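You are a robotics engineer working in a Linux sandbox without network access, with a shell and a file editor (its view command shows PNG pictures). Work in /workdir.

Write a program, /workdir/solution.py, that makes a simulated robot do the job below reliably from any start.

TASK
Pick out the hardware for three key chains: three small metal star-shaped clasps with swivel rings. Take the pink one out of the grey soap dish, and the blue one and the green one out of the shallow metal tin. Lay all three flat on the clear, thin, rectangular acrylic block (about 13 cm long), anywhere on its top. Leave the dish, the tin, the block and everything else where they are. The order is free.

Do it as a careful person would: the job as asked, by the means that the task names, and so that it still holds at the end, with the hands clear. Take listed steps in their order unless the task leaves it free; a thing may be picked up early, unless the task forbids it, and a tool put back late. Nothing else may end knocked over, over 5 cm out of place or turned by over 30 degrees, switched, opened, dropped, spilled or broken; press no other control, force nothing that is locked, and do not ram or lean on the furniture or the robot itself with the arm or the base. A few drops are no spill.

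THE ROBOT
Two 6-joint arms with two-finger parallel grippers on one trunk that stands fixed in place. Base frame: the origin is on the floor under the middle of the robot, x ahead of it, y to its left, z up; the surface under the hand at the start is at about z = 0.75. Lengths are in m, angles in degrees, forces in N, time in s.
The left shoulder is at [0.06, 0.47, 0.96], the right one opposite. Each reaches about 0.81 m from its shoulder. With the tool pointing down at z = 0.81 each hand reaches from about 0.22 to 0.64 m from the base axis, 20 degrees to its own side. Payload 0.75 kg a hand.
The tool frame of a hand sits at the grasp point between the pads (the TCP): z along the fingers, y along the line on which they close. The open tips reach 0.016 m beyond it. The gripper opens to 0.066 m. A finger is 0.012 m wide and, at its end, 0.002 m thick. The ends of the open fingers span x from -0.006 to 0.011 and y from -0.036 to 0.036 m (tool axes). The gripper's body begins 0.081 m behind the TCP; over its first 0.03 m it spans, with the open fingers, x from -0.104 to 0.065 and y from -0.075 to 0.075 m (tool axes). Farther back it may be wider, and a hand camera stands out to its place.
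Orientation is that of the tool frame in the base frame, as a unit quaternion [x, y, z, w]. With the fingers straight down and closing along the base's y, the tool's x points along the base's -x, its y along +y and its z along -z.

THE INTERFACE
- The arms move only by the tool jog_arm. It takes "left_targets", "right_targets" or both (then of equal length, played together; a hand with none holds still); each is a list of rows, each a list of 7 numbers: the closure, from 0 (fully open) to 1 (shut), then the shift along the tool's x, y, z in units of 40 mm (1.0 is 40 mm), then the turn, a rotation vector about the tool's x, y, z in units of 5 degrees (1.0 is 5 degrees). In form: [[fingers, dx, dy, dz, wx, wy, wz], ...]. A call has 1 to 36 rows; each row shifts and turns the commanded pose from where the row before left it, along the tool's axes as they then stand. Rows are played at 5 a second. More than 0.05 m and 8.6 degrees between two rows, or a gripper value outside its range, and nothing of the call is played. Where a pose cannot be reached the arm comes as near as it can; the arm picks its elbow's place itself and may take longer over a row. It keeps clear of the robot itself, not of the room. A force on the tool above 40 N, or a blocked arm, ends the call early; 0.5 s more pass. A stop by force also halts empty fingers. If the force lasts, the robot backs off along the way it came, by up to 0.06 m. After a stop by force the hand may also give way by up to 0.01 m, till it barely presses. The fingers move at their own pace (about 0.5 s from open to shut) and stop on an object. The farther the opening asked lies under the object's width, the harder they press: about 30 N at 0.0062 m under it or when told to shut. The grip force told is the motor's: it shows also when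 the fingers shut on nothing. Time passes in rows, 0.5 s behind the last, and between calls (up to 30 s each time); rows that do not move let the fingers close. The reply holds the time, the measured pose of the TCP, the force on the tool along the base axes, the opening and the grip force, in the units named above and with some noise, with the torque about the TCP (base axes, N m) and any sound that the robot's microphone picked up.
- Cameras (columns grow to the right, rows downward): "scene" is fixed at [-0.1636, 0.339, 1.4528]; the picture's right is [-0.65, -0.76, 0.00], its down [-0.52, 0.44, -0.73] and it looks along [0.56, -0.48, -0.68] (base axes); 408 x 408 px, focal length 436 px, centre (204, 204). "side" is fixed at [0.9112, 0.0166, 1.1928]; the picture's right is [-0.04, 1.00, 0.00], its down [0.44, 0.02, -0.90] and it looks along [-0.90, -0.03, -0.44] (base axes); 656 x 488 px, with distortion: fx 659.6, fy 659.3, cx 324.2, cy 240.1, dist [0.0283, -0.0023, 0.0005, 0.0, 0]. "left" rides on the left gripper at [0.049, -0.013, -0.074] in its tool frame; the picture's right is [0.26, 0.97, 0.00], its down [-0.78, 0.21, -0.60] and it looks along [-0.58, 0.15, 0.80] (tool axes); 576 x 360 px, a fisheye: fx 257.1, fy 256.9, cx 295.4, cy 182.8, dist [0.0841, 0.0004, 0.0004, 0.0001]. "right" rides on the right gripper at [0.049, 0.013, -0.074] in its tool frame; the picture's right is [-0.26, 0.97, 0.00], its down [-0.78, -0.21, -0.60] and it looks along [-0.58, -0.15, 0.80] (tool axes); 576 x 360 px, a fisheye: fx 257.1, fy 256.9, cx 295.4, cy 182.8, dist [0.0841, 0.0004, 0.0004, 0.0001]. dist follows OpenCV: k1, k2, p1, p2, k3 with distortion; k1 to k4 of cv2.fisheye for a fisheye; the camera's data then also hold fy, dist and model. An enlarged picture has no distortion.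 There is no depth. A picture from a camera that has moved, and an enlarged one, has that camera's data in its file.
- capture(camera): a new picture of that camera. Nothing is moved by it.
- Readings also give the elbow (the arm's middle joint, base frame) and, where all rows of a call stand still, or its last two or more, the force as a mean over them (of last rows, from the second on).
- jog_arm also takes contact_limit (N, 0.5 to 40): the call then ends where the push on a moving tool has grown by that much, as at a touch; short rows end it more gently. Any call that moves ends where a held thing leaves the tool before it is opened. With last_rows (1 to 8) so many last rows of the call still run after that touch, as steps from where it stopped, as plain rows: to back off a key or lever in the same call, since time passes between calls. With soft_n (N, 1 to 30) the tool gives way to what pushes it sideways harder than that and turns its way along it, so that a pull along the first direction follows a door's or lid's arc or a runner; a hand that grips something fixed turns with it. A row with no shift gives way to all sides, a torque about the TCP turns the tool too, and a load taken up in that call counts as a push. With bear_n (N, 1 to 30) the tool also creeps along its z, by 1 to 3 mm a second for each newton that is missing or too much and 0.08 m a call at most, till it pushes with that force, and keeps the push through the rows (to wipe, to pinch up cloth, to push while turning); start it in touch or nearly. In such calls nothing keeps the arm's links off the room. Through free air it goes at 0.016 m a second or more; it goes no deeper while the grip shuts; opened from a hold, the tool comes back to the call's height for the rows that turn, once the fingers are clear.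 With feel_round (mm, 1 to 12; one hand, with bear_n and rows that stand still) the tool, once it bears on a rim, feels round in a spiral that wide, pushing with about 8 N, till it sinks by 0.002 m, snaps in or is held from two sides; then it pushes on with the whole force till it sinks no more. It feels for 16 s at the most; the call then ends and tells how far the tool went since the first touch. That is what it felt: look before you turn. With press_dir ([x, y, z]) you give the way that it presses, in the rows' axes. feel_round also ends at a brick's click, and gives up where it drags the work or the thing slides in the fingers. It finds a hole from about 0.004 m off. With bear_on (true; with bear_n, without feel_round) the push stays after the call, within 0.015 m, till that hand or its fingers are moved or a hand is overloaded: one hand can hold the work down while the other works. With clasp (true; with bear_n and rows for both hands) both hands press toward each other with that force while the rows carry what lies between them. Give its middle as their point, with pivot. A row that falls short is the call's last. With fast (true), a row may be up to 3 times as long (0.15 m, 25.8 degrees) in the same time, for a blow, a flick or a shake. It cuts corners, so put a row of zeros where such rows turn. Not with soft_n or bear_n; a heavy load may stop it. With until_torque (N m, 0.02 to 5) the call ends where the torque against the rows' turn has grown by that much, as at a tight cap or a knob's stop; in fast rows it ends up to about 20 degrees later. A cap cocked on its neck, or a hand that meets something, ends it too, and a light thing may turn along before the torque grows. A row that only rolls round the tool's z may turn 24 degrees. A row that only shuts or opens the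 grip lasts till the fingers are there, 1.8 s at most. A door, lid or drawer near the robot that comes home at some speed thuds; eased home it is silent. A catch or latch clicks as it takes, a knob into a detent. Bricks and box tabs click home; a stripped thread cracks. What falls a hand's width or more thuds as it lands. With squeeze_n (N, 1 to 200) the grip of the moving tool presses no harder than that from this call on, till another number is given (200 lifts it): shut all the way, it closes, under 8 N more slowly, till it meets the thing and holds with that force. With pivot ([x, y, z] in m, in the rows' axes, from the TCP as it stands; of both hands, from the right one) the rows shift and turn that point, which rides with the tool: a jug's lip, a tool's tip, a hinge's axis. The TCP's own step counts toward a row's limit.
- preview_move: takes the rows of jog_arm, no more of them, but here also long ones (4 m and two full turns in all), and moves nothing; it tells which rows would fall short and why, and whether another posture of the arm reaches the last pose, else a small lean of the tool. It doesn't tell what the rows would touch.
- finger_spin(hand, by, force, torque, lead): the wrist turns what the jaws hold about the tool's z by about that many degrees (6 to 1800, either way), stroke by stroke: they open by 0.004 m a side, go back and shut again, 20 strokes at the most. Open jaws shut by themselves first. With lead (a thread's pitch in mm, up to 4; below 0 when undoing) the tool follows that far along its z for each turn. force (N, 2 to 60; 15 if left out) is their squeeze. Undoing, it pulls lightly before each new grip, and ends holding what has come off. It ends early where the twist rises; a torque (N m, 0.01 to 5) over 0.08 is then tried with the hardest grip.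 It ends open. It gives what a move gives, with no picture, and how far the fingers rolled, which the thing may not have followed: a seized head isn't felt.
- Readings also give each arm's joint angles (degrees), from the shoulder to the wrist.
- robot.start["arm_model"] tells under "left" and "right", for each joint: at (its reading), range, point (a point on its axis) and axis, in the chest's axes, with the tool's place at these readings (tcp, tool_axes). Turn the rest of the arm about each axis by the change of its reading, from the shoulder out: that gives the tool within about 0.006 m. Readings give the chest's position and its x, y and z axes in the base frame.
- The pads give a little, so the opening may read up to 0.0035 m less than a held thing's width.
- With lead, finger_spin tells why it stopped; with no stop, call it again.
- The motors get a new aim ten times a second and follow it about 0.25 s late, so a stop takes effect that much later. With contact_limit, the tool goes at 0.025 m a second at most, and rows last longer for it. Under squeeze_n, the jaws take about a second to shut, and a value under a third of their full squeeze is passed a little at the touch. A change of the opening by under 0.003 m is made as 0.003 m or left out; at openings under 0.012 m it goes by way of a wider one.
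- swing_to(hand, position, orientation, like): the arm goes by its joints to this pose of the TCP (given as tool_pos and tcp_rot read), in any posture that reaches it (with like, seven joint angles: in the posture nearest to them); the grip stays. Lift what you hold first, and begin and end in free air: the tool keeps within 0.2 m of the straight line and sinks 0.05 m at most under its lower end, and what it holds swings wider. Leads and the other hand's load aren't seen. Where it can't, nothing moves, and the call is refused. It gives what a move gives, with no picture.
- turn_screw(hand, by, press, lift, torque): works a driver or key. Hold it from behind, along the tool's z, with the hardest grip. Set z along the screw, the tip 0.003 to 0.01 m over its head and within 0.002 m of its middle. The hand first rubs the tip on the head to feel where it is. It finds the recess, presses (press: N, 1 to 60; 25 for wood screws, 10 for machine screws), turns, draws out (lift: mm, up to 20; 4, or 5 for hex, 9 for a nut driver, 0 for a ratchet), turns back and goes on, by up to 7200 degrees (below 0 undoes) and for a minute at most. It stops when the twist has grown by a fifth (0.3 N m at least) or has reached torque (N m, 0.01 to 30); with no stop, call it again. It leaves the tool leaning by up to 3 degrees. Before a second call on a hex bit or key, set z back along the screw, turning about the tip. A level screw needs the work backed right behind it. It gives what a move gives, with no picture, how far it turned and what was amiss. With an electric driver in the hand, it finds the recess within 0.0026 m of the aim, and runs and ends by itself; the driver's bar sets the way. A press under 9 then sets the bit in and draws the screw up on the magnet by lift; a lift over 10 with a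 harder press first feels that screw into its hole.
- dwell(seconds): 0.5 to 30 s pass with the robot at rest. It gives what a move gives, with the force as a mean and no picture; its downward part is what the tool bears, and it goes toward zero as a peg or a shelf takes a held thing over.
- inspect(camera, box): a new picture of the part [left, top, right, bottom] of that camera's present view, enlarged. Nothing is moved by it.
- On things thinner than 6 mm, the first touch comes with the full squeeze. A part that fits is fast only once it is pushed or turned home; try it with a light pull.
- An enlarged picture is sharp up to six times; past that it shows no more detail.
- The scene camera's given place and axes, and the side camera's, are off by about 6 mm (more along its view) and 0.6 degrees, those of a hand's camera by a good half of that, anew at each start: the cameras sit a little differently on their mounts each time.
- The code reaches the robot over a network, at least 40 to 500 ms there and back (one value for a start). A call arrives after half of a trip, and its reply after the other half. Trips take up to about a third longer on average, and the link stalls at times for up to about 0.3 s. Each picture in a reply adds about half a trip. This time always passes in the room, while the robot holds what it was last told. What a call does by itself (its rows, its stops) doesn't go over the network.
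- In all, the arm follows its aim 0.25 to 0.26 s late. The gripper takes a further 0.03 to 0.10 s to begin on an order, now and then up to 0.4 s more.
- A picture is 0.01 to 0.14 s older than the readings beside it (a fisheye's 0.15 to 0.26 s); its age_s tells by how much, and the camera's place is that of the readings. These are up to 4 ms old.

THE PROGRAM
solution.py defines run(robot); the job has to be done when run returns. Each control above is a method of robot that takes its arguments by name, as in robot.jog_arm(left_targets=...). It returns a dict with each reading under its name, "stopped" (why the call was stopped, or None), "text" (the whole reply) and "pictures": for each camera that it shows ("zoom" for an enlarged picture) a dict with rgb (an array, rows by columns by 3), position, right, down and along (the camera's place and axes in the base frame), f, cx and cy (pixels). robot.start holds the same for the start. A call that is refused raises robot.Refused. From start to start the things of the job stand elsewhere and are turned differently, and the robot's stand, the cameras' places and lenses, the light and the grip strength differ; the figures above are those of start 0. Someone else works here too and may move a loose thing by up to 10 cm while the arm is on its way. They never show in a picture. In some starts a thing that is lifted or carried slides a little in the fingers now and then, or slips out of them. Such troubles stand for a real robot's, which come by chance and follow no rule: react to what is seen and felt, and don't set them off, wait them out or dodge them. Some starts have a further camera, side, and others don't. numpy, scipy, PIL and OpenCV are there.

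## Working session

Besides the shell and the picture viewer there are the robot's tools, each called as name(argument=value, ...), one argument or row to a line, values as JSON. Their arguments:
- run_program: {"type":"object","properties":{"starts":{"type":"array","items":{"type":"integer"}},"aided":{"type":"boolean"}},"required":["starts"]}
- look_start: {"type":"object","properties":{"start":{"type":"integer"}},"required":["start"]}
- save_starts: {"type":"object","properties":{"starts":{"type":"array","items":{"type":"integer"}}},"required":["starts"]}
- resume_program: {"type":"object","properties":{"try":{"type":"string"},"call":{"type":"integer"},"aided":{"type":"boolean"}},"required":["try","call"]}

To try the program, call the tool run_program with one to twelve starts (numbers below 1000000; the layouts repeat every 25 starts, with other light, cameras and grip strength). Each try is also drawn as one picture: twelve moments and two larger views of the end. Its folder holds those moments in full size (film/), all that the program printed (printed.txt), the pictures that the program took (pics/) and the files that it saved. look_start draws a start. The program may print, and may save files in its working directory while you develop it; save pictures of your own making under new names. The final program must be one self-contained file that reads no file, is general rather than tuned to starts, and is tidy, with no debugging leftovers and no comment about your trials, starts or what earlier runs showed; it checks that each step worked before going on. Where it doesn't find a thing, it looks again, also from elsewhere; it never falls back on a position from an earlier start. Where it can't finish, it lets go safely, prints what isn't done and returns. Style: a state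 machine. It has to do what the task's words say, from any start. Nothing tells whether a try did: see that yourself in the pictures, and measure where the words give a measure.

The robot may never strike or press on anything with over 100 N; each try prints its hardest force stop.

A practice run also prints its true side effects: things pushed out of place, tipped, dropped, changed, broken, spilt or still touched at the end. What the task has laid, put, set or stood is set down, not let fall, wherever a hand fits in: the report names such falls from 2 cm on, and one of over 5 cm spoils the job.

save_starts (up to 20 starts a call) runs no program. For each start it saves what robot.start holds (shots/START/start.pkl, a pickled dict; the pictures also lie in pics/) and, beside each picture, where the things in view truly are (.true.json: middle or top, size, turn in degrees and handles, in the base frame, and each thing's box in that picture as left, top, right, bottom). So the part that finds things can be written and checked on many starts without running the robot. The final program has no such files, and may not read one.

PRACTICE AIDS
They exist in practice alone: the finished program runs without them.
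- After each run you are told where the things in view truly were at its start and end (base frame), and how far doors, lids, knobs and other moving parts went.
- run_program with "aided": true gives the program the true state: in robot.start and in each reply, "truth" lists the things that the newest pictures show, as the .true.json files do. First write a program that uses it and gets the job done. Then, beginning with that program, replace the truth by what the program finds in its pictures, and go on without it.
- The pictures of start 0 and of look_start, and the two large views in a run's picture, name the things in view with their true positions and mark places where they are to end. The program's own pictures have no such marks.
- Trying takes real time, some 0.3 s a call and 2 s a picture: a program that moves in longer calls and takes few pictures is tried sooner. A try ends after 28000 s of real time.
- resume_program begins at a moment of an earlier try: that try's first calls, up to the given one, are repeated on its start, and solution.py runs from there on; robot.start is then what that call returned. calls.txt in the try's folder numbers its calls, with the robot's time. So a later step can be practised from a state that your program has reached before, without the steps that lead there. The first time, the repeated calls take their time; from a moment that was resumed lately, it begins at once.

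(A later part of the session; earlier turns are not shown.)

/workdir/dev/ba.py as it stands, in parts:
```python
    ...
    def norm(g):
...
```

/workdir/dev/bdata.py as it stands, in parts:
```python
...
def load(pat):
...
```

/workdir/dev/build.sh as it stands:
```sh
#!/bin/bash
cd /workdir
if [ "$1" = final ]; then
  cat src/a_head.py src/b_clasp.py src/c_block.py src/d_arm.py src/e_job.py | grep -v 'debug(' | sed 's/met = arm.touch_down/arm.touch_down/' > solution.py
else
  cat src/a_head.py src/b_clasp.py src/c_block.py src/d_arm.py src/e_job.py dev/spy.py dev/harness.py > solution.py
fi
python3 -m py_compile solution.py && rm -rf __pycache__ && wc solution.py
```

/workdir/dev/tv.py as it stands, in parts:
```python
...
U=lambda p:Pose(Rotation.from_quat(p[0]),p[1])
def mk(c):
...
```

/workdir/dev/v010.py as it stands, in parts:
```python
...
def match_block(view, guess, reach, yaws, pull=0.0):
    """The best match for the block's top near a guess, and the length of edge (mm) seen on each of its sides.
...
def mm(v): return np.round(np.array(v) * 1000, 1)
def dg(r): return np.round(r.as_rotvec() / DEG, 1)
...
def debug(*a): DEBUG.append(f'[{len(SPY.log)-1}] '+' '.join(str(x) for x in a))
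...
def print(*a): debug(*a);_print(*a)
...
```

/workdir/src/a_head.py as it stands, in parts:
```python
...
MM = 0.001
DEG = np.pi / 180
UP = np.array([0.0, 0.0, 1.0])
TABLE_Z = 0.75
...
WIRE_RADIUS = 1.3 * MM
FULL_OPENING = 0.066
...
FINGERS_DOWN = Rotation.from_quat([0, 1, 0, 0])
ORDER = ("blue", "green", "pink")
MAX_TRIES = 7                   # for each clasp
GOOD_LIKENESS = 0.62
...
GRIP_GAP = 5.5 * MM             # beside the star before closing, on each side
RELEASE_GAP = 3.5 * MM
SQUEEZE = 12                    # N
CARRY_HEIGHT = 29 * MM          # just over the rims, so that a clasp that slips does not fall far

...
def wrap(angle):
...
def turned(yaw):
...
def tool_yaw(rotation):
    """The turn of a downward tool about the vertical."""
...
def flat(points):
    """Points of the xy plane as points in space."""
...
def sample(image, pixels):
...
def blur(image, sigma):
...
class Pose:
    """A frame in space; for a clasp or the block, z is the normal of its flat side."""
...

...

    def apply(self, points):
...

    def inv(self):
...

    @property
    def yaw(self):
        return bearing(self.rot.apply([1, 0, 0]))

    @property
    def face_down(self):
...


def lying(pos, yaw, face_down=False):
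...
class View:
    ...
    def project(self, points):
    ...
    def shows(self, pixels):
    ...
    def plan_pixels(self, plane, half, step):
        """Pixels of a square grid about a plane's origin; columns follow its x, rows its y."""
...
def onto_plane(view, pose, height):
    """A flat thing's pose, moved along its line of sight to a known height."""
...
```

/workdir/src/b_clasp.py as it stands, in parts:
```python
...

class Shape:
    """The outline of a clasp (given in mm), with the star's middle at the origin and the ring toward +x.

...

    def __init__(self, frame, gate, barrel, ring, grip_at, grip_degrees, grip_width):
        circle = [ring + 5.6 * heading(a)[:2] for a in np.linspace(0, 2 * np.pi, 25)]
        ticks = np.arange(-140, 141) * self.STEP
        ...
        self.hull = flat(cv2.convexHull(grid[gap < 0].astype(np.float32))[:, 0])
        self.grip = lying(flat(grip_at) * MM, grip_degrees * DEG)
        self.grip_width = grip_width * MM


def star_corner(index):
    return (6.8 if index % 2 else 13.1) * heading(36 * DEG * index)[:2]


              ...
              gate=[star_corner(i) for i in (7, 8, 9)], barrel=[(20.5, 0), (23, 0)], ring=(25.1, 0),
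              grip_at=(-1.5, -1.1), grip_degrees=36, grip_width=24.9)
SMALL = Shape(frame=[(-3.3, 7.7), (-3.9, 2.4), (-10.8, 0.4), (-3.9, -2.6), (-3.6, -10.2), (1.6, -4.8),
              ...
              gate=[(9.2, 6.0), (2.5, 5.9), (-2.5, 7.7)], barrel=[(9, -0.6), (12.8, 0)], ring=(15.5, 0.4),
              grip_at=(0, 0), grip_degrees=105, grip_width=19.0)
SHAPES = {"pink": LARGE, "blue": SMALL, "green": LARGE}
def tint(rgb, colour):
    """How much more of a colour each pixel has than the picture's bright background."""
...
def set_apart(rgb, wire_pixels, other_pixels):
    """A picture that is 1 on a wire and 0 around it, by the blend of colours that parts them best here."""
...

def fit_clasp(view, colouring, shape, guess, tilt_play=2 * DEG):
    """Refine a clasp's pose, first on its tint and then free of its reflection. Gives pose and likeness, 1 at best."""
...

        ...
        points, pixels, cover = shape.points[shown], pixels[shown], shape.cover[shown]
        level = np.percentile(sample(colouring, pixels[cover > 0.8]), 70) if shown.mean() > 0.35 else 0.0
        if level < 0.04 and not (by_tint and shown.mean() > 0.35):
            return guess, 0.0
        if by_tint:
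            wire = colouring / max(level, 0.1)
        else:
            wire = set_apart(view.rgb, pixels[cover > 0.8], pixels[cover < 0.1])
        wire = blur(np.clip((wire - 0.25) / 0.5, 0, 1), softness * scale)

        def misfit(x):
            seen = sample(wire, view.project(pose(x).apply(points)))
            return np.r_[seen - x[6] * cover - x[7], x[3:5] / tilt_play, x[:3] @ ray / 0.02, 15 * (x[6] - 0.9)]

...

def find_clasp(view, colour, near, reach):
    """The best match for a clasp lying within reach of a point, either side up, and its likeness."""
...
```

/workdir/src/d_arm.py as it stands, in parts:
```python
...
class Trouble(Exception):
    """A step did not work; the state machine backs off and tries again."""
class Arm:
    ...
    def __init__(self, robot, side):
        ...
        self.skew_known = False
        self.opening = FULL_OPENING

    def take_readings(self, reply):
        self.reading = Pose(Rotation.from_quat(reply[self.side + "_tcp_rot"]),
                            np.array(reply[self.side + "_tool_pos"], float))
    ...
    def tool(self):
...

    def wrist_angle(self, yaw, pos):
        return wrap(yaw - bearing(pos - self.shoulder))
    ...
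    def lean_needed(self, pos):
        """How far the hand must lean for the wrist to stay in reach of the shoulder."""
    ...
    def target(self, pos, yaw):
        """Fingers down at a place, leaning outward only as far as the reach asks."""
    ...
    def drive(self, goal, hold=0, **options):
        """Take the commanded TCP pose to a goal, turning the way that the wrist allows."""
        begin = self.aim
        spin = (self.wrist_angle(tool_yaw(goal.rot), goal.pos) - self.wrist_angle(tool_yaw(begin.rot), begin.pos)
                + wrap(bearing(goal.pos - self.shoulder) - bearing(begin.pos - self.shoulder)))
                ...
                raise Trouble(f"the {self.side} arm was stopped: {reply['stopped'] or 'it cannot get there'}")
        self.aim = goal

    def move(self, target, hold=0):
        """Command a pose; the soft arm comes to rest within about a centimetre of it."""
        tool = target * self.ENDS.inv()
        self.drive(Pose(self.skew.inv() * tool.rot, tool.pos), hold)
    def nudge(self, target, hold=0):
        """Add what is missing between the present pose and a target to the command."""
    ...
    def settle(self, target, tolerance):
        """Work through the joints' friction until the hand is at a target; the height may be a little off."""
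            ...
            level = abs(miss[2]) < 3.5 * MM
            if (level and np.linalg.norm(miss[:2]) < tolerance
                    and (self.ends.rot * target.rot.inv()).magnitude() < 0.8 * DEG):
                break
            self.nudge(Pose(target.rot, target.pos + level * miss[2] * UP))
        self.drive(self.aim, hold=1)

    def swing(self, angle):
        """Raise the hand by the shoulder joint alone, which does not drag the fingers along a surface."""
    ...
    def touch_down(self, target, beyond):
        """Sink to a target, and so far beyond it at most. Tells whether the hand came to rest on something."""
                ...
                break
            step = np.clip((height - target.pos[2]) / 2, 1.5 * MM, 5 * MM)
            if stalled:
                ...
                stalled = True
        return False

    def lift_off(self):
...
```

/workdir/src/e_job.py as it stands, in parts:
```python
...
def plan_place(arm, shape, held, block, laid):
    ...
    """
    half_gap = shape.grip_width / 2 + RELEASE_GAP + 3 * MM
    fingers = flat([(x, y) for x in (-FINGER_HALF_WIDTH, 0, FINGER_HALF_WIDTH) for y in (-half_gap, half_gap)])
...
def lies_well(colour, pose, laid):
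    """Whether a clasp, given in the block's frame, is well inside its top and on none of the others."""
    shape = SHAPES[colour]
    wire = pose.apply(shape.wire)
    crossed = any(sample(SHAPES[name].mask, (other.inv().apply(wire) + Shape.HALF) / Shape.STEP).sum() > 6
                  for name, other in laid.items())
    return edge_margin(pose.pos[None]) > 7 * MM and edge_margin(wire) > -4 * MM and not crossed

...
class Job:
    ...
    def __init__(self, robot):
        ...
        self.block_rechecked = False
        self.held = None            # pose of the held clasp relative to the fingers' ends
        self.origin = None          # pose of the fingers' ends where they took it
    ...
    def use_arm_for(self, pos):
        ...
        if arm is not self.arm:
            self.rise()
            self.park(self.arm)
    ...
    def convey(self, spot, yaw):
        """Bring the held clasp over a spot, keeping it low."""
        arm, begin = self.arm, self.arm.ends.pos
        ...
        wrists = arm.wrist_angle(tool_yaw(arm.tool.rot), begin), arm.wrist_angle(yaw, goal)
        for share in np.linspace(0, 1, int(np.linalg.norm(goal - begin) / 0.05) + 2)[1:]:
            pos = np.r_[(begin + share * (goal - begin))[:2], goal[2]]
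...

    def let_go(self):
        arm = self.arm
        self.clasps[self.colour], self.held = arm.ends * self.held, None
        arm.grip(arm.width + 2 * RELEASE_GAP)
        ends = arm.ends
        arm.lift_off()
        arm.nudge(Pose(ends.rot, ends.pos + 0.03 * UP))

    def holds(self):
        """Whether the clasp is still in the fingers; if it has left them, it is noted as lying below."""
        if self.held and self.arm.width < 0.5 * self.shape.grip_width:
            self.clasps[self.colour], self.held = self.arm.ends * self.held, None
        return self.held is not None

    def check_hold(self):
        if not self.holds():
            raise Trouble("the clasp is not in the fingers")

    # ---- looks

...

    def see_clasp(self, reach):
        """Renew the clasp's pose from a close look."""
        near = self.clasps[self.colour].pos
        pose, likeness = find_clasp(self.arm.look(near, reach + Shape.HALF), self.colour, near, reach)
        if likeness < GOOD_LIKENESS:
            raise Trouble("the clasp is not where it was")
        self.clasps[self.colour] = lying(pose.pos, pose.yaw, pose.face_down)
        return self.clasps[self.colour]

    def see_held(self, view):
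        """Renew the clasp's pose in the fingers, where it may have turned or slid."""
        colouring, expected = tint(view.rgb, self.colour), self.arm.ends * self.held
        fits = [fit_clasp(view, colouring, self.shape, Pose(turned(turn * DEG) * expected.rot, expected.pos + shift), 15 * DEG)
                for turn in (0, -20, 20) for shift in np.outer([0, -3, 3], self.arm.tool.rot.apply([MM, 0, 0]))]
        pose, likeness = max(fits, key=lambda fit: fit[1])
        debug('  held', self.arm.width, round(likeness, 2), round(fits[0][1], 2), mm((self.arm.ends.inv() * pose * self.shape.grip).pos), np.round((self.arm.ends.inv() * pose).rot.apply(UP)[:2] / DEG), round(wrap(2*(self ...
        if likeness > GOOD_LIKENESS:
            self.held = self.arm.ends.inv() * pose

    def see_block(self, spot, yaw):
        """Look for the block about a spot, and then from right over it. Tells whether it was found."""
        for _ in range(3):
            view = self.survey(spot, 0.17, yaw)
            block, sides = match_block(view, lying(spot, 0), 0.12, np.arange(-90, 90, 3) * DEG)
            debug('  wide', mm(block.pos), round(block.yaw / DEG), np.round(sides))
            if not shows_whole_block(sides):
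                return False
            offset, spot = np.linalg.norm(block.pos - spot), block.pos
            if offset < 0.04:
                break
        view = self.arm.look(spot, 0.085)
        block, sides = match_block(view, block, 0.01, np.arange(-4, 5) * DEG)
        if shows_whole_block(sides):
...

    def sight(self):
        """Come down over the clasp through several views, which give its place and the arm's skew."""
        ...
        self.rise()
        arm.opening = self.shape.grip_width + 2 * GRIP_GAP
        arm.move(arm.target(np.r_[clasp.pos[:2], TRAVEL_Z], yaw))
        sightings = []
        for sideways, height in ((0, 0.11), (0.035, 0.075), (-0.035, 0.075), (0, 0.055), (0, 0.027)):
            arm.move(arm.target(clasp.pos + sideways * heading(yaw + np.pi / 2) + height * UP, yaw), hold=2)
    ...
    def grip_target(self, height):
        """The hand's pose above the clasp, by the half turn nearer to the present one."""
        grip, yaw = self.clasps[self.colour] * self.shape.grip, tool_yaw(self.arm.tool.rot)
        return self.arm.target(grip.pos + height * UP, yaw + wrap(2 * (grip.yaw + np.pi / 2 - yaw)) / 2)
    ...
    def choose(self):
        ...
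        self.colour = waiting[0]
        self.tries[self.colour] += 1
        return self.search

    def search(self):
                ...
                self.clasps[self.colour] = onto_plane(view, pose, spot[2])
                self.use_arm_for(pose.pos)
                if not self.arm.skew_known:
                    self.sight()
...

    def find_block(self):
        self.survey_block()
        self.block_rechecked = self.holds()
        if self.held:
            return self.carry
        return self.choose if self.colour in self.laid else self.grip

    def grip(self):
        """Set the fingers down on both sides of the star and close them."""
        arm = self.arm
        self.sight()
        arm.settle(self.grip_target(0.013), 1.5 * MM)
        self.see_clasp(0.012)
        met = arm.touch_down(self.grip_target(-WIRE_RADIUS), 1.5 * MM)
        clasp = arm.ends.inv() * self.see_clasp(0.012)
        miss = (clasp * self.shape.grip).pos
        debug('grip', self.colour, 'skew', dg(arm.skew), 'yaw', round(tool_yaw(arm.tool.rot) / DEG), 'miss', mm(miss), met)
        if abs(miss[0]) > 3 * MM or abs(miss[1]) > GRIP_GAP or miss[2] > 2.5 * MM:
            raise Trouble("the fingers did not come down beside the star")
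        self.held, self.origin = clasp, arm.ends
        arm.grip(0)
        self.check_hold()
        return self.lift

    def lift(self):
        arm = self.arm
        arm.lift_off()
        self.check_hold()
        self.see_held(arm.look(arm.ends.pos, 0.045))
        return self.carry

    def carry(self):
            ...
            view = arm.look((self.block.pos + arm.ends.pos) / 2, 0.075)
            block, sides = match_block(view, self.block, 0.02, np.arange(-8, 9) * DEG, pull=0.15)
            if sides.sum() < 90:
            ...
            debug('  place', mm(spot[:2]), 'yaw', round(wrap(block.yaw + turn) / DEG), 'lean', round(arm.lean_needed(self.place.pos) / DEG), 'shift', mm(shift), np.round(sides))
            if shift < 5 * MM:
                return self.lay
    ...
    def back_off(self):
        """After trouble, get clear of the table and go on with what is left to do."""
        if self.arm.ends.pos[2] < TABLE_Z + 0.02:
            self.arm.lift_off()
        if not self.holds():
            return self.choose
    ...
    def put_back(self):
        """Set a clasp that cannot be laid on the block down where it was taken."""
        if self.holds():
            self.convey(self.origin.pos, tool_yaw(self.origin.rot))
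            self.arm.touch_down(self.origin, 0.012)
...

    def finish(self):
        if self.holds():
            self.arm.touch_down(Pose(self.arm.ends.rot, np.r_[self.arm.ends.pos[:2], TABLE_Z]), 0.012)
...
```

View /workdir/dev/a.png

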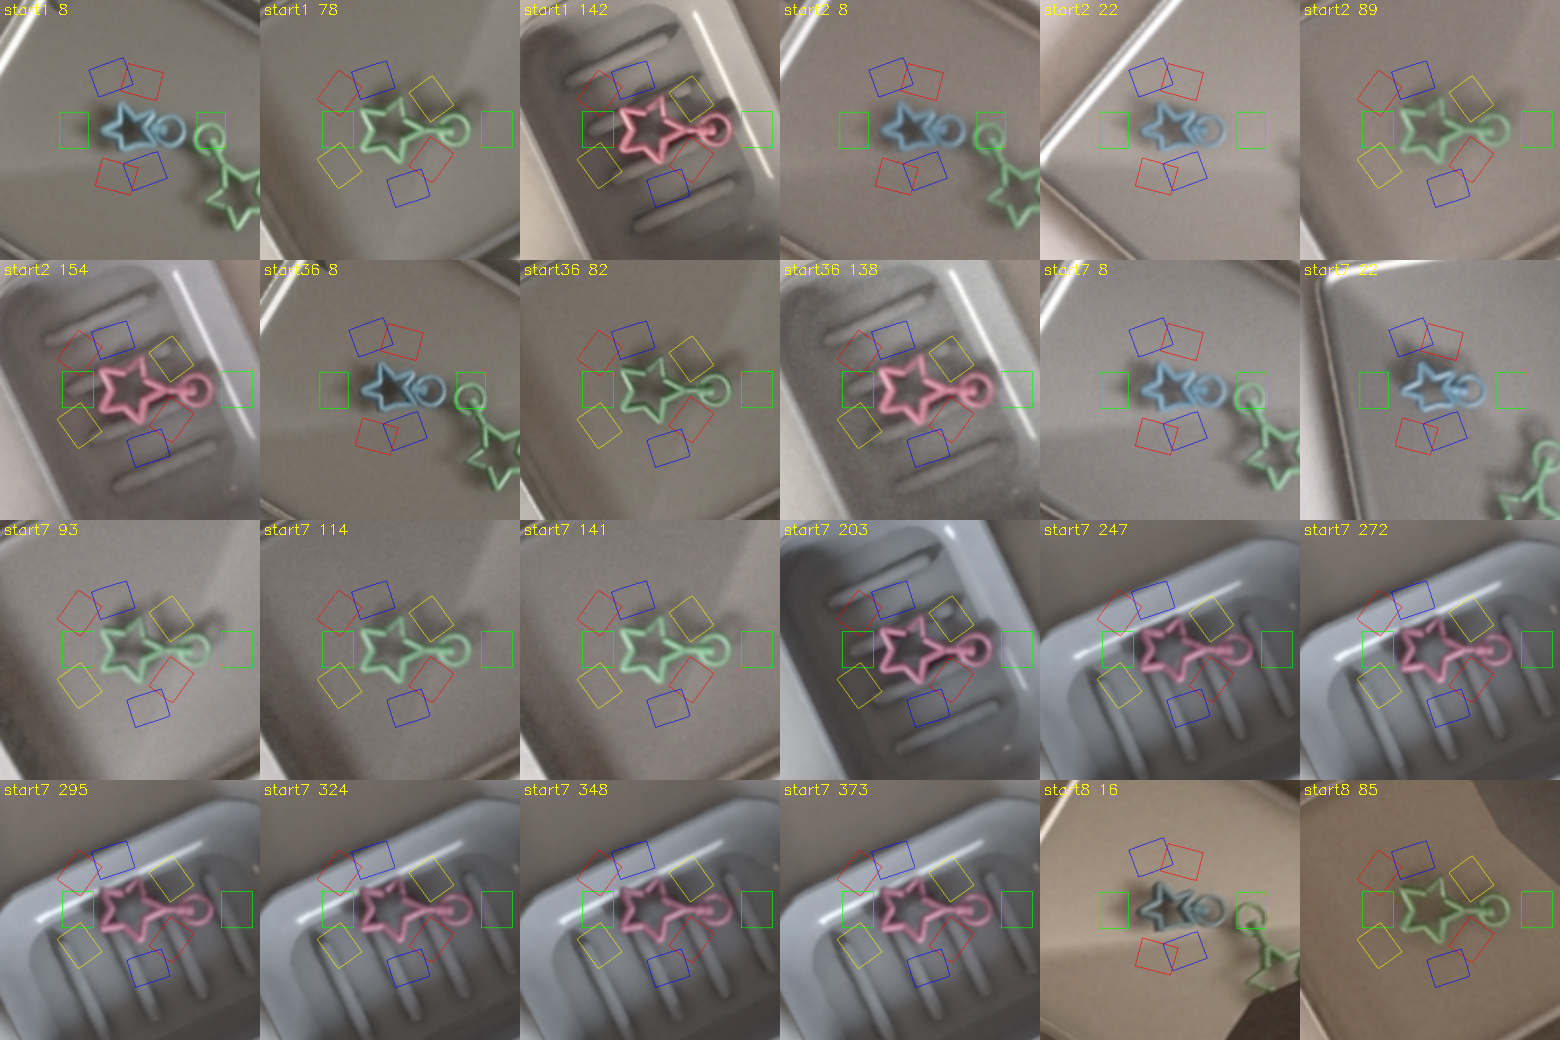

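```bash
cd /workdir && cat > dev/lag.py <<'EOF'
import pickle,sys,glob,numpy as np
from scipy.spatial.transform import Rotation as R
np.set_printoptions(precision=1,suppress=True,linewidth=200)
for run in sorted(glob.glob(sys.argv[1])):
    L=pickle.load(open(run+'/log.pkl','rb'));S=L[0][2]
    aim={h:[np.array(S[h+'_tool_pos']),R.from_quat(S[h+'_tcp_rot'])] for h in('left','right')};z={h:aim[h][0][2] for h in aim}
    big={h:[] for h in aim};small={h:[] for h in aim};up={h:[] for h in aim};F=[]
    for i,(n,kw,r) in enumerate(L):
        if n!='jog_arm':continue
        h='left' if 'left_targets' in kw else 'right';a=aim[h]
        for row in np.array(kw[h+'_targets']): a[0]=a[0]+a[1].apply(row[1:4]*.04);a[1]=a[1]*R.from_rotvec(np.radians(row[4:]*5))
        p=np.array(r[h+'_tool_pos']);lag=(p[2]-a[0][2])*1e3;dz=(p[2]-z[h])*1e3;z[h]=p[2];f=r[h+'_wrist_force'][2]
        if r['stopped']: aim[h]=[p,R.from_quat(r[h+'_tcp_rot'])];continue
        if p[2]<.83:
            if dz<-10: big[h].append((lag,f))
            elif dz<-2.7: small[h].append((lag,f))
            F.append(f)
    for h in aim:
        q=lambda v:np.percentile(np.array(v),[0,50,90,100],axis=0).T.ravel()
        print(run[5:],h[0],'big',q(big[h]),'small',q(small[h]),'maxF',max(F))
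EOF
python3 dev/lag.py 'runs/0[01][09]*'
```

```text
009_start2 l big [-1.1  6.2  7.5  9.2  0.8  5.   6.   6.7] small [2.6 5.6 6.3 6.6 0.9 4.9 6.2 6.3] maxF 14.7
009_start2 r big [5.2 6.9 7.6 7.9 4.8 6.  6.5 6.9] small [4.5 6.4 8.1 8.2 4.  5.4 6.3 6.7] maxF 14.7
009_start28 l big [-9.1  6.3  7.   7.2 -6.3  5.3  6.2  6.3] small [1.2 5.5 6.2 6.6 1.9 4.8 5.7 5.9] maxF 15.3
009_start28 r big [2.8 6.4 7.  7.1 1.9 6.  6.1 6.2] small [3.6 5.8 6.3 6.4 3.8 5.4 6.2 6.8] maxF 15.3
009_start36 l big [2.5 5.6 7.7 7.7 1.3 5.  5.8 6.2] small [0.8 4.4 6.9 7.1 0.7 4.1 5.6 5.8] maxF 15.4
009_start36 r big [5.4 7.1 8.1 8.7 1.5 5.8 7.1 7.7] small [4.1 6.2 7.8 7.9 2.3 5.3 6.3 6.6] maxF 15.4
009_start5 l big [1.5 3.7 6.  7.1 1.5 4.7 5.7 5.9] small [0.7 4.3 5.2 5.3 3.3 4.8 5.9 6.6] maxF 13.6
009_start5 r big [5.  7.9 8.7 9.1 2.7 6.  6.5 6.7] small [4.3 5.9 7.6 7.8 4.1 4.6 5.6 6.2] maxF 13.6
009_start8 l big [0.8 6.8 7.6 8.  1.5 4.8 5.2 5.4] small [-1.7  3.5  6.4  7.6  0.6  3.4  4.6  5.3] maxF 12.4
009_start8 r big [3.5 6.4 6.8 6.9 1.9 6.2 6.7 6.8] small [4.9 5.6 6.1 6.2 3.2 5.5 6.5 7.5] maxF 12.4
010_start1 l big [2.4 6.5 7.6 7.6 1.6 5.1 6.  6.1] small [1.5 5.1 6.4 7.5 1.5 5.  5.7 6.3] maxF 14.8
010_start1 r big [4.2 6.8 7.2 7.4 1.9 5.5 6.3 6.7] small [3.4 5.9 7.  7.5 3.5 5.1 6.  6.6] maxF 14.8
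010_start2 l big [1.5 5.2 6.6 7.9 2.1 4.8 5.8 5.9] small [1.5 2.9 4.9 5.5 1.5 4.  4.9 5.3] maxF 15.3
010_start2 r big [4.3 6.9 7.7 8.  2.6 6.2 7.1 7.2] small [6.2 7.  8.6 8.6 3.6 5.  6.6 6.9] maxF 15.3
010_start36 l big [1.6 5.  7.4 7.5 1.5 4.8 5.7 5.7] small [-4.6  4.6  6.7  7.1  0.8  4.5  5.9  6.1] maxF 16.1
010_start36 r big [5.2 7.9 8.7 9.  3.2 6.2 6.7 6.9] small [4.1 6.7 8.2 8.2 2.9 4.6 6.2 6.3] maxF 16.1
010_start7 l big [-4.9  5.3  6.9  7.6 -5.4  4.9  7.   7.5] small [-1.9  4.7  5.7  6.2  1.5  5.5  6.7  6.9] maxF 37.5
010_start7 r big [-7.5  6.7  8.5  9.7 -5.9  6.2 14.1 18.4] small [4.9 5.2 5.5 5.6 3.  4.7 6.  6.3] maxF 37.5
010_start8 l big [1.9 6.9 8.  8.5 1.5 4.6 5.2 5.3] small [0.4 3.  6.6 7.4 0.5 3.  4.7 5.5] maxF 13.3
010_start8 r big [4.3 6.6 7.3 7.6 0.9 5.5 6.1 6.2] small [3.8 6.1 6.8 6.9 1.7 4.  6.3 6.3] maxF 13.3
```

```bash
cd /workdir && for s in 1 2 8 36; do python3 dev/trace.py runs/010_start$s | grep -oE "clasp\(\([-0-9.]+, [-0-9.]+, 0\.(7[789]|8)[0-9]*\)" | sed 's/clasp((//; s/)//; s/0\.//g; s/ //g' | tr '\n' ' '; echo; echo; done
```

```text
37,145,784 37,145,785 359,097,802 336,058,785 322,01,783 303,-034,784 303,-035,782 302,-036,779 3,-034,772 364,19,782 364,19,783 35,152,799 33,116,786 31,075,785 294,037,784 276,001,784 276,0,784 271,-004,783 27,-004,783 272,-005,78 27,-002,774 341,-216,789 341,-216,79 342,-163,803 331,-114,791 328,-068,788 326,-067,779 326,-066,779 322,-059,779 322,-058,779 323,-057,777 322,-058,773 

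356,12,785 356,119,786 341,076,801 319,038,784 298,-001,785 296,-003,782 296,-003,781 296,-003,776 297,-004,77 374,193,783 374,193,784 358,153,797 333,116,79 311,078,784 289,041,786 27,005,785 268,003,781 273,0,781 274,-001,781 278,001,776 279,001,771 341,-218,788 34,-218,789 343,-165,805 334,-124,79 33,-08,792 333,-035,79 331,014,79 33,015,784 329,014,78 329,014,777 329,012,772 

425,093,783 425,093,784 411,045,807 387,011,785 365,-03,785 363,-034,782 361,-032,777 36,-031,771 429,139,783 429,139,784 412,094,805 382,056,784 358,016,787 334,-023,785 331,-025,785 33,-025,778 328,-025,775 329,-027,77 39,-267,788 39,-267,789 397,-215,806 392,-165,791 393,-12,789 395,-073,791 399,-025,789 399,-022,783 398,-022,781 399,-02,779 396,-022,77 

376,143,783 376,143,784 364,097,8 341,058,784 324,014,781 306,-032,784 305,-032,779 302,-027,771 302,-026,77 303,-025,77 304,-028,775 305,-028,776 304,-028,776 305,-031,779 306,-033,78 307,-034,78 307,-033,78 306,-031,774 306,-032,772 382,187,783 382,187,784 367,139,8 343,099,784 32,056,783 301,011,781 28,-034,783 279,-035,78 278,-031,77 34,-215,789 339,-215,789 341,-167,802 334,-131,79 333,-092,791 333,-05,791 333,-009,792 332,-009,784 334,-007,779 335,-008,776 
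```

```bash
cd /workdir && python3 - <<'EOF'
def sub(s,a,b,new):
    i=s.index(a);j=s.index(b,i) if b else len(s);return s[:i]+new+s[j:]
def rep(s,a,b):
    assert a in s,a
    return s.replace(a,b)
p='src/a_head.py';s=open(p).read()
s=rep(s,'CARRY_HEIGHT = 29 * MM ','CARRY_HEIGHT = 28 * MM ')
s=rep(s,'MAX_TRIES = 7  ','MAX_TRIES = 9  ')
open(p,'w').write(s)

p='src/b_clasp.py';s=open(p).read()
s=sub(s,'class Shape:','        circle =','''class Grip:
    """A way to take a clasp: the fingers' middle, the direction of their closing and the width between them."""

    def __init__(self, middle, degrees, width):
        self.pose, self.width = lying(flat(middle) * MM, degrees * DEG), width * MM


class Shape:
    """The outline of a clasp, given in mm with the star's middle at the origin and the ring toward +x.

    Its grips go from a notch of the star to the tip opposite, or lengthwise; the first is the surest.
    """
    STEP = 0.25 * MM
    HALF = 35 * MM

    def __init__(self, frame, gate, barrel, ring, grips):
''')
s=sub(s,'        self.grip = lying(','\n\ndef star_corner','''        self.grips = grips

    def covers(self, points):
        """For points in the clasp's frame, 1 on its wire and 0 beside it."""
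        return sample(self.mask, (points + self.HALF) / self.STEP)
''')
s=rep(s,"grip_at=(-1.5, -1.1), grip_degrees=36, grip_width=24.9)","""grips=[Grip((-1.5, -1.1), 36, 24.9), Grip((-1.5, 1.1), 144, 24.9),
                     Grip((0.6, 1.8), 72, 24.9), Grip((10.9, 0), 0, 41.6)])""")
s=rep(s,"grip_at=(0, 0), grip_degrees=105, grip_width=19.0)","grips=[Grip((0, 0), 105, 19), Grip((5, 0.4), 0, 34), Grip((-0.5, -2), 70, 19.5)])")
s=rep(s,"def fit_clasp(view, colouring, shape, guess, tilt_play=2 * DEG):","def fit_clasp(view, colouring, shape, guess):")
s=rep(s,"x[3:5] / tilt_play","x[3:5] / (5 * DEG)")
s=rep(s,'''        level = np.percentile(sample(colouring, pixels[cover > 0.8]), 70) if shown.mean() > 0.35 else 0.0
        if level < 0.04 and not (by_tint and shown.mean() > 0.35):
            return guess, 0.0
        if by_tint:
            wire = colouring / max(level, 0.1)
        else:
            wire = set_apart(view.rgb, pixels[cover > 0.8], pixels[cover < 0.1])
''','''        if shown.mean() < 0.35:
            return guess, 0.0
        level = np.percentile(sample(colouring, pixels[cover > 0.8]), 70)
        if by_tint:
            wire = colouring / max(level, 0.1)
        elif level > 0.04:
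            wire = set_apart(view.rgb, pixels[cover > 0.8], pixels[cover < 0.1])
        else:
            return guess, 0.0
''')
s=sub(s,'def find_clasp(',None,'''def find_clasp(view, colour, near, reach, like=None):
    """The best match for a clasp within reach of a point, and its likeness.

    It may lie any way round and either side up, unless a pose is given that it must be like.
    """
    shape, colouring, step = SHAPES[colour], tint(view.rgb, colour), 0.75 * MM
    pixels = view.plan_pixels(lying(near, 0), reach + Shape.HALF, step)
    plan = cv2.remap(np.clip(colouring / 0.3, 0, 1), pixels, None, cv2.INTER_LINEAR)
    plan = blur(plan, 1) - blur(plan, 4)
    mask, side = blur(shape.mask, 3), 2 * round(Shape.HALF / step) + 1
    matches = []
    for face_down in [like.face_down] if like else [False, True]:
        for yaw in like.yaw + np.arange(-40, 41, 8) * DEG if like else np.arange(0, 360, 8) * DEG:
            warp = lying(near, yaw, face_down).rot.as_matrix()[:2, :2] * Shape.STEP / step
            template = cv2.warpAffine(mask, np.c_[warp, side // 2 - warp.sum(1) * (len(mask) // 2)], (side, side))
            _, score, _, spot = cv2.minMaxLoc(cv2.matchTemplate(plan, template, cv2.TM_CCORR))
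            offset = flat(np.array(spot) + side // 2 - len(plan) // 2) * step
            matches.append((score, lying(near + offset, yaw, face_down)))
    guesses = []
    for _, guess in sorted(matches, key=lambda match: -match[0]):
        if len(guesses) < 4 and all(np.linalg.norm(guess.pos - other.pos) > 5 * MM
                                    or (guess.rot * other.rot.inv()).magnitude() > 20 * DEG for other in guesses):
            guesses.append(guess)
    fits = [fit_clasp(view, colouring, shape, guess) for guess in guesses + ([like] if like else [])]
    return max(fits, key=lambda fit: fit[1])


def crowding(view, shape, pose, grip):
    """How much the places for a grip's fingers differ from the floor under the clasp, as walls and things do."""
    light = np.log(blur(view.rgb, 1) + 20)

    def colours(points):
        pixels = view.project(pose.apply(points))
        return np.stack([sample(channel, pixels) for channel in np.moveaxis(light, 2, 0)], -1)

    floor = np.median(colours(shape.points[shape.cover < 0.05]), axis=0)
    outward, across = np.mgrid[4:24, -6:7].reshape(2, -1) * MM
    worst = 0.0
    for side in (-1, 1):
        points = grip.pose.apply(flat(np.c_[side * (grip.width / 2 + outward), across]))
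        free = np.linalg.norm(points[:, None] - shape.wire[::4], axis=-1).min(1) > 2.5 * MM
        weights = free * np.exp(-outward / 0.012)
        worst = max(worst, np.average(((colours(points) - floor) ** 2).sum(1), weights=weights))
    return np.sqrt(worst)
''')
open(p,'w').write(s)

p='src/d_arm.py';s=open(p).read()
s=rep(s,'''        self.opening = FULL_OPENING

    def take''','''        self.opening = FULL_OPENING
        self.sinking_lag = 8 * MM           # how far the hand stays above its command when sinking freely

    def take''')
s=rep(s,'''    def wrist_angle(self''','''    @property
    def lag(self):
        return self.reading.pos[2] - self.aim.pos[2]

    def wrist_angle(self''')
s=rep(s,'''        begin = self.aim
''','''        begin, height = self.aim, self.reading.pos[2]
''')
s=rep(s,'''        self.aim = goal

''','''        self.aim = goal
        if height - self.reading.pos[2] > 0.06:
            self.sinking_lag = max(self.lag, 8 * MM)

''')
s=rep(s,'''            if (level and np.linalg.norm(miss[:2]) < tolerance
                    and (self.ends.rot * target.rot.inv()).magnitude() < 0.8 * DEG):
                break
''','''            if (level and np.linalg.norm(miss[:2]) < tolerance
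                    and (self.ends.rot * target.rot.inv()).magnitude() < 0.8 * DEG):
                break
            if self.lag > self.sinking_lag + 5 * MM:
                raise Trouble("the fingers have met something")
''')
s=sub(s,"            step = np.clip((height","        return False",'''            step = np.clip((height - target.pos[2]) / 2, 1.5 * MM, 1.5 * MM if stalled else 5 * MM)
            if stalled:
                self.swing(-step / np.linalg.norm((self.aim.pos - self.shoulder)[:2]))
            else:
                self.nudge(Pose(target.rot, np.r_[target.pos[:2], height - step]))
            if height - self.ends.pos[2] > 0.55 * step:
                free_lag, stalled = max(self.lag, free_lag), False
            elif self.lag > self.sinking_lag + 4 * MM or (stalled and self.lag > free_lag + 2 * MM):
                return True
            else:
                stalled = free_lag > -np.inf
''')
open(p,'w').write(s)

p='src/e_job.py';s=open(p).read()
s=rep(s,"half_gap = shape.grip_width / 2 + RELEASE_GAP + 3 * MM","half_gap = arm.width / 2 + RELEASE_GAP + 3 * MM")
s=sub(s,"    shape = SHAPES[colour]\n    wire =","    return edge_margin(pose.pos",'''    wire = pose.apply(SHAPES[colour].wire)
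    crossed = any(SHAPES[name].covers(other.inv().apply(wire)).sum() > 6 for name, other in laid.items())
''')
s=rep(s,'''        self.held = None            # pose''','''        self.attempts = []          # each grip that was begun, and where the clasp then lay
        self.grasp = None           # the grip chosen
        self.repeats = 0            # how often it was tried at this place before
        self.held = None            # pose''')
s=rep(s,"for share in np.linspace(0, 1, int(np.linalg.norm(goal - begin) / 0.05) + 2)[1:]:","for share in np.linspace(0, 1, int(np.linalg.norm(goal - begin) / 0.028) + 2)[1:] ** 1.6:")
s=rep(s,'"""Bring the held clasp over a spot, keeping it low."""','"""Bring the held clasp over a spot, keeping it low; the first steps are short, as the arm bobs then."""')
s=sub(s,"    def let_go(self):","    # ---- looks",'''    def let_go(self):
        """Open the fingers a little and draw them up; what they held is noted as lying there."""
        arm = self.arm
        self.clasps[self.colour], self.held = arm.ends * self.held, None
        arm.grip(arm.width + 2 * RELEASE_GAP)
        ends = arm.ends
        if ends.pos[2] < TABLE_Z + 0.022:
            arm.lift_off()
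            arm.nudge(Pose(ends.rot, ends.pos + 0.03 * UP))

    def holds(self):
        return self.held is not None and self.arm.width > LEAST_HOLD

    def check_hold(self):
        if not self.holds():
            raise Trouble("the clasp is not in the fingers")

''')
s=sub(s,"    def see_clasp(self","    def see_block(",'''    def see_clasp(self, reach):
        """Renew the clasp's pose from a close look."""
        last = self.clasps[self.colour]
        pose, likeness = find_clasp(self.arm.look(last.pos, reach + Shape.HALF), self.colour, last.pos, reach, last)
        if likeness < GOOD_LIKENESS:
            raise Trouble("the clasp is not where it was")
        self.clasps[self.colour] = lying(pose.pos, pose.yaw, pose.face_down)
        return self.clasps[self.colour]

    def see_held(self, view):
        """Renew the clasp's pose in the fingers, where it may have turned or slid."""
        expected = self.arm.ends * self.held
        pose, likeness = find_clasp(view, self.colour, expected.pos, 0.012, expected)
        debug('  held', self.arm.width, round(likeness, 2), mm((self.arm.ends.inv() * pose * self.grasp.pose).pos), np.round((self.arm.ends.inv() * pose).rot.apply(UP)[:2] / DEG), round(wrap(2*(self.arm.ends.inv() * pose * self.grasp.pose).yaw+np.pi)/2/DEG))
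        if likeness > GOOD_LIKENESS:
            self.held = self.arm.ends.inv() * pose

    def see_block_closely(self, view):
        """Renew the block's pose from its edges beside the fingers and the clasps on it. Tells whether it shows."""
        block, sides = match_block(view, self.block, 0.02, np.arange(-8, 9) * DEG, pull=0.3)
        shifts = []
        for colour, pose in self.laid.items():
            seen, likeness = find_clasp(view, colour, (block * pose).pos, 0.015, block * pose)
            if likeness > 0.8:
                shifts.append((seen.pos - (block * pose).pos) * [1, 1, 0])
        debug('  hover', np.round(sides), mm(block.pos - self.block.pos)[:2], round(wrap(block.yaw - self.block.yaw) / DEG), [mm(s[:2]).tolist() for s in shifts])
        if sides.sum() < 90:
            return False
        self.block = Pose(block.rot, block.pos + np.mean(shifts or [np.zeros(3)], axis=0))
        return True

''')
s=sub(s,"    def sight(self):","        self.rise()",'''    def pick_grip(self, view):
        """Choose the grip with the most room for the fingers, shunning those that were tried at this place."""
        clasp, grips = self.clasps[self.colour], self.shape.grips
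        tried = [grip for grip, pos in self.attempts if np.linalg.norm((pos - clasp.pos)[:2]) < 0.015]
        costs = [crowding(view, self.shape, clasp, grip) + 0.2 * (grip is not grips[0]) + 0.5 * tried.count(grip)
                 for grip in grips]
        self.grasp = grips[np.argmin(costs)]
        self.repeats = tried.count(self.grasp)
        debug('pick', self.colour, mm(clasp.pos[:2]), round(clasp.yaw / DEG), 'down' * int(clasp.face_down), np.round(costs, 2), '->', grips.index(self.grasp))

    def sight(self):
        """Come down over the clasp through several views, which give its place and the arm's skew."""
        arm, clasp = self.arm, self.clasps[self.colour]
        yaws = grip_yaws(arm, clasp * self.grasp.pose)
        yaw = yaws[self.repeats % len(yaws)]
''')
s=rep(s,"arm.opening = self.shape.grip_width + 2 * GRIP_GAP","arm.opening = self.grasp.width + 2 * GRIP_GAP")
s=rep(s,"(0, 0.055), (0, 0.027)):","(0, 0.055), (0, 0.03)):")
s=rep(s,"grip, yaw = self.clasps[self.colour] * self.shape.grip, tool_yaw","grip, yaw = self.clasps[self.colour] * self.grasp.pose, tool_yaw")
s=rep(s,'''                self.use_arm_for(pose.pos)
''','''                self.pick_grip(view)
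                self.use_arm_for(pose.pos)
''')
s=sub(s,"    def find_block(self):","    def lift(self):",'''    def find_block(self):
        self.survey_block()
        self.block_rechecked = self.holds()
        if self.held:
            return self.carry
        return self.choose if self.colour in self.laid else self.grip

    def grip(self):
        """Set the fingers down on both sides of the star and close them."""
        arm = self.arm
        self.attempts.append((self.grasp, self.clasps[self.colour].pos))
        self.sight()
        for tolerance in np.array([1.5, 2, 2.5, 3]) * MM:
            arm.settle(self.grip_target(0.013), 1.5 * MM)
            self.see_clasp(0.012)
            met = arm.touch_down(self.grip_target(-WIRE_RADIUS), 1.5 * MM)
            clasp = arm.ends.inv() * self.see_clasp(0.012)
            across, along, depth = (clasp * self.grasp.pose).pos
            debug('grip', self.colour, 'skew', dg(arm.skew), 'yaw', round(tool_yaw(arm.tool.rot) / DEG), 'miss', mm([across, along, depth]), met)
            if depth > 2 * MM:
                raise Trouble("something keeps the fingers from coming down")
            if abs(across) < tolerance and abs(along) < GRIP_GAP:
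                self.held, self.origin = clasp, arm.ends
                arm.grip(0)
                self.check_hold()
                return self.lift
            arm.lift_off()
        raise Trouble("the fingers did not come down beside the star")

''')
s=sub(s,"            block, sides = match_block(view, self.block, 0.02, np.arange(-8, 9) * DEG, pull=0.15)","            if shift < 5",'''            if not self.see_block_closely(view):
                break
            before = self.held
            self.see_held(view)
            spot = spot + (turned(turn) * FINGERS_DOWN).apply(before.pos - self.held.pos) * [1, 1, 0]
            shift = np.linalg.norm(self.block.apply(spot) - self.place.pos)
            self.place = arm.target(self.block.apply(spot), self.block.yaw + turn)
            debug('  place', mm((Pose(turned(turn) * FINGERS_DOWN, spot) * self.held).pos[:2]), 'yaw', round(wrap(self.block.yaw + turn) / DEG), 'lean', round(arm.lean_needed(self.place.pos) / DEG), 'shift', mm(shift))
''')
s=sub(s,"        if self.arm.ends.pos[2] < TABLE_Z + 0.02:\n            self.arm.lift_off()\n        if not self.holds","        self.tries[self.colour] += 1\n        return self.carry",'''        if self.held and not self.holds():
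            self.let_go()
        elif self.arm.ends.pos[2] < TABLE_Z + 0.03:
            self.arm.lift_off()
        if not self.held:
            return self.choose
''')
s=rep(s,'''    def finish(self):
        if self.holds():''','''    def finish(self):
        if self.held:''')
s=rep(s,'''        if self.holds():
            self.convey(self.origin''','''        if self.held:
            self.convey(self.origin''')
open(p,'w').write(s)
p='src/a_head.py';s=open(p).read()
s=rep(s,"SQUEEZE = 12 ","LEAST_HOLD = 10 * MM            # narrower than this, the fingers hold nothing or a mere wire\nSQUEEZE = 12 ")
open(p,'w').write(s)
EOF
dev/build.sh; cat > dev/tg2.py <<'EOF'
import sys;sys.path.insert(0,'dev')
from tv import *
C=pickle.load(open('dev/calls010.pkl','rb'))
for k,c in enumerate(C):
    v=mk(c)
    if c['kind']=='find' and c['reach']>.1 and c['likeness']>.62:
        sh=SHAPES[c['colour']];p=onto_plane(v,U(c['pose']),.758)
        print(c['run'][9:],c['index'],c['colour'],np.round([crowding(v,sh,p,g) for g in sh.grips],2))
    if c['kind']=='held' and c['run'].endswith('t1'):
        ends=U(c['ends']);e=ends*U(c['held']);p,l=find_clasp(v,c['colour'],e.pos,.012,e);print('held',c['index'],round(l,2),np.round((ends.inv()*p*SHAPES[c['colour']].grips[0].pose).pos*1e3,1))
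EOF
python3 dev/tg2.py
```

```text
 1072  5955 50967 solution.py
start1 8 blue [0.39 0.52 0.39]
held 50 0.96 [-1.3  0.1 -0.6]
held 59 0.95 [-1.8  0.   0. ]
start1 78 green [0.33 0.3  0.34 0.27]
held 108 0.8 [-8.8 -1.2 -1.8]
held 117 0.77 [-8.5 -1.5 -2.6]
held 120 0.77 [-8.2 -1.5 -3.2]
start1 142 pink [0.62 0.6  0.7  1.37]
held 184 0.95 [ 0.1 -0.2 -0.8]
held 192 0.95 [ 0.4 -0.1 -1.1]
held 195 0.94 [ 0.5 -0.1 -1.2]
start2 8 blue [0.34 0.36 0.34]
start2 22 blue [0.16 0.27 0.29]
start2 89 green [0.33 0.25 0.36 0.29]
start2 154 pink [0.46 0.48 0.59 1.12]
start36 8 blue [0.42 0.47 0.41]
start36 82 green [0.33 0.24 0.35 0.3 ]
start36 138 pink [0.47 0.49 0.55 1.12]
start7 8 blue [0.36 0.43 0.36]
start7 22 blue [0.28 0.34 0.32]
start7 93 green [0.34 0.35 0.32 0.27]
start7 114 green [0.23 0.25 0.19 0.18]
start7 141 green [0.24 0.25 0.18 0.16]
start7 203 pink [0.62 0.56 0.71 1.17]
start7 247 pink [0.96 0.52 0.9  0.87]
start7 272 pink [0.92 0.53 0.86 0.91]
start7 295 pink [0.92 0.56 0.86 0.98]
start7 324 pink [0.89 0.53 0.85 0.98]
start7 348 pink [0.86 0.5  0.82 1.02]
start7 373 pink [0.87 0.51 0.83 1.01]
start8 16 blue [0.42 0.42 0.4 ]
start8 85 green [0.29 0.27 0.31 0.33]
start8 151 pink [0.5  0.49 0.55 1.04]
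```

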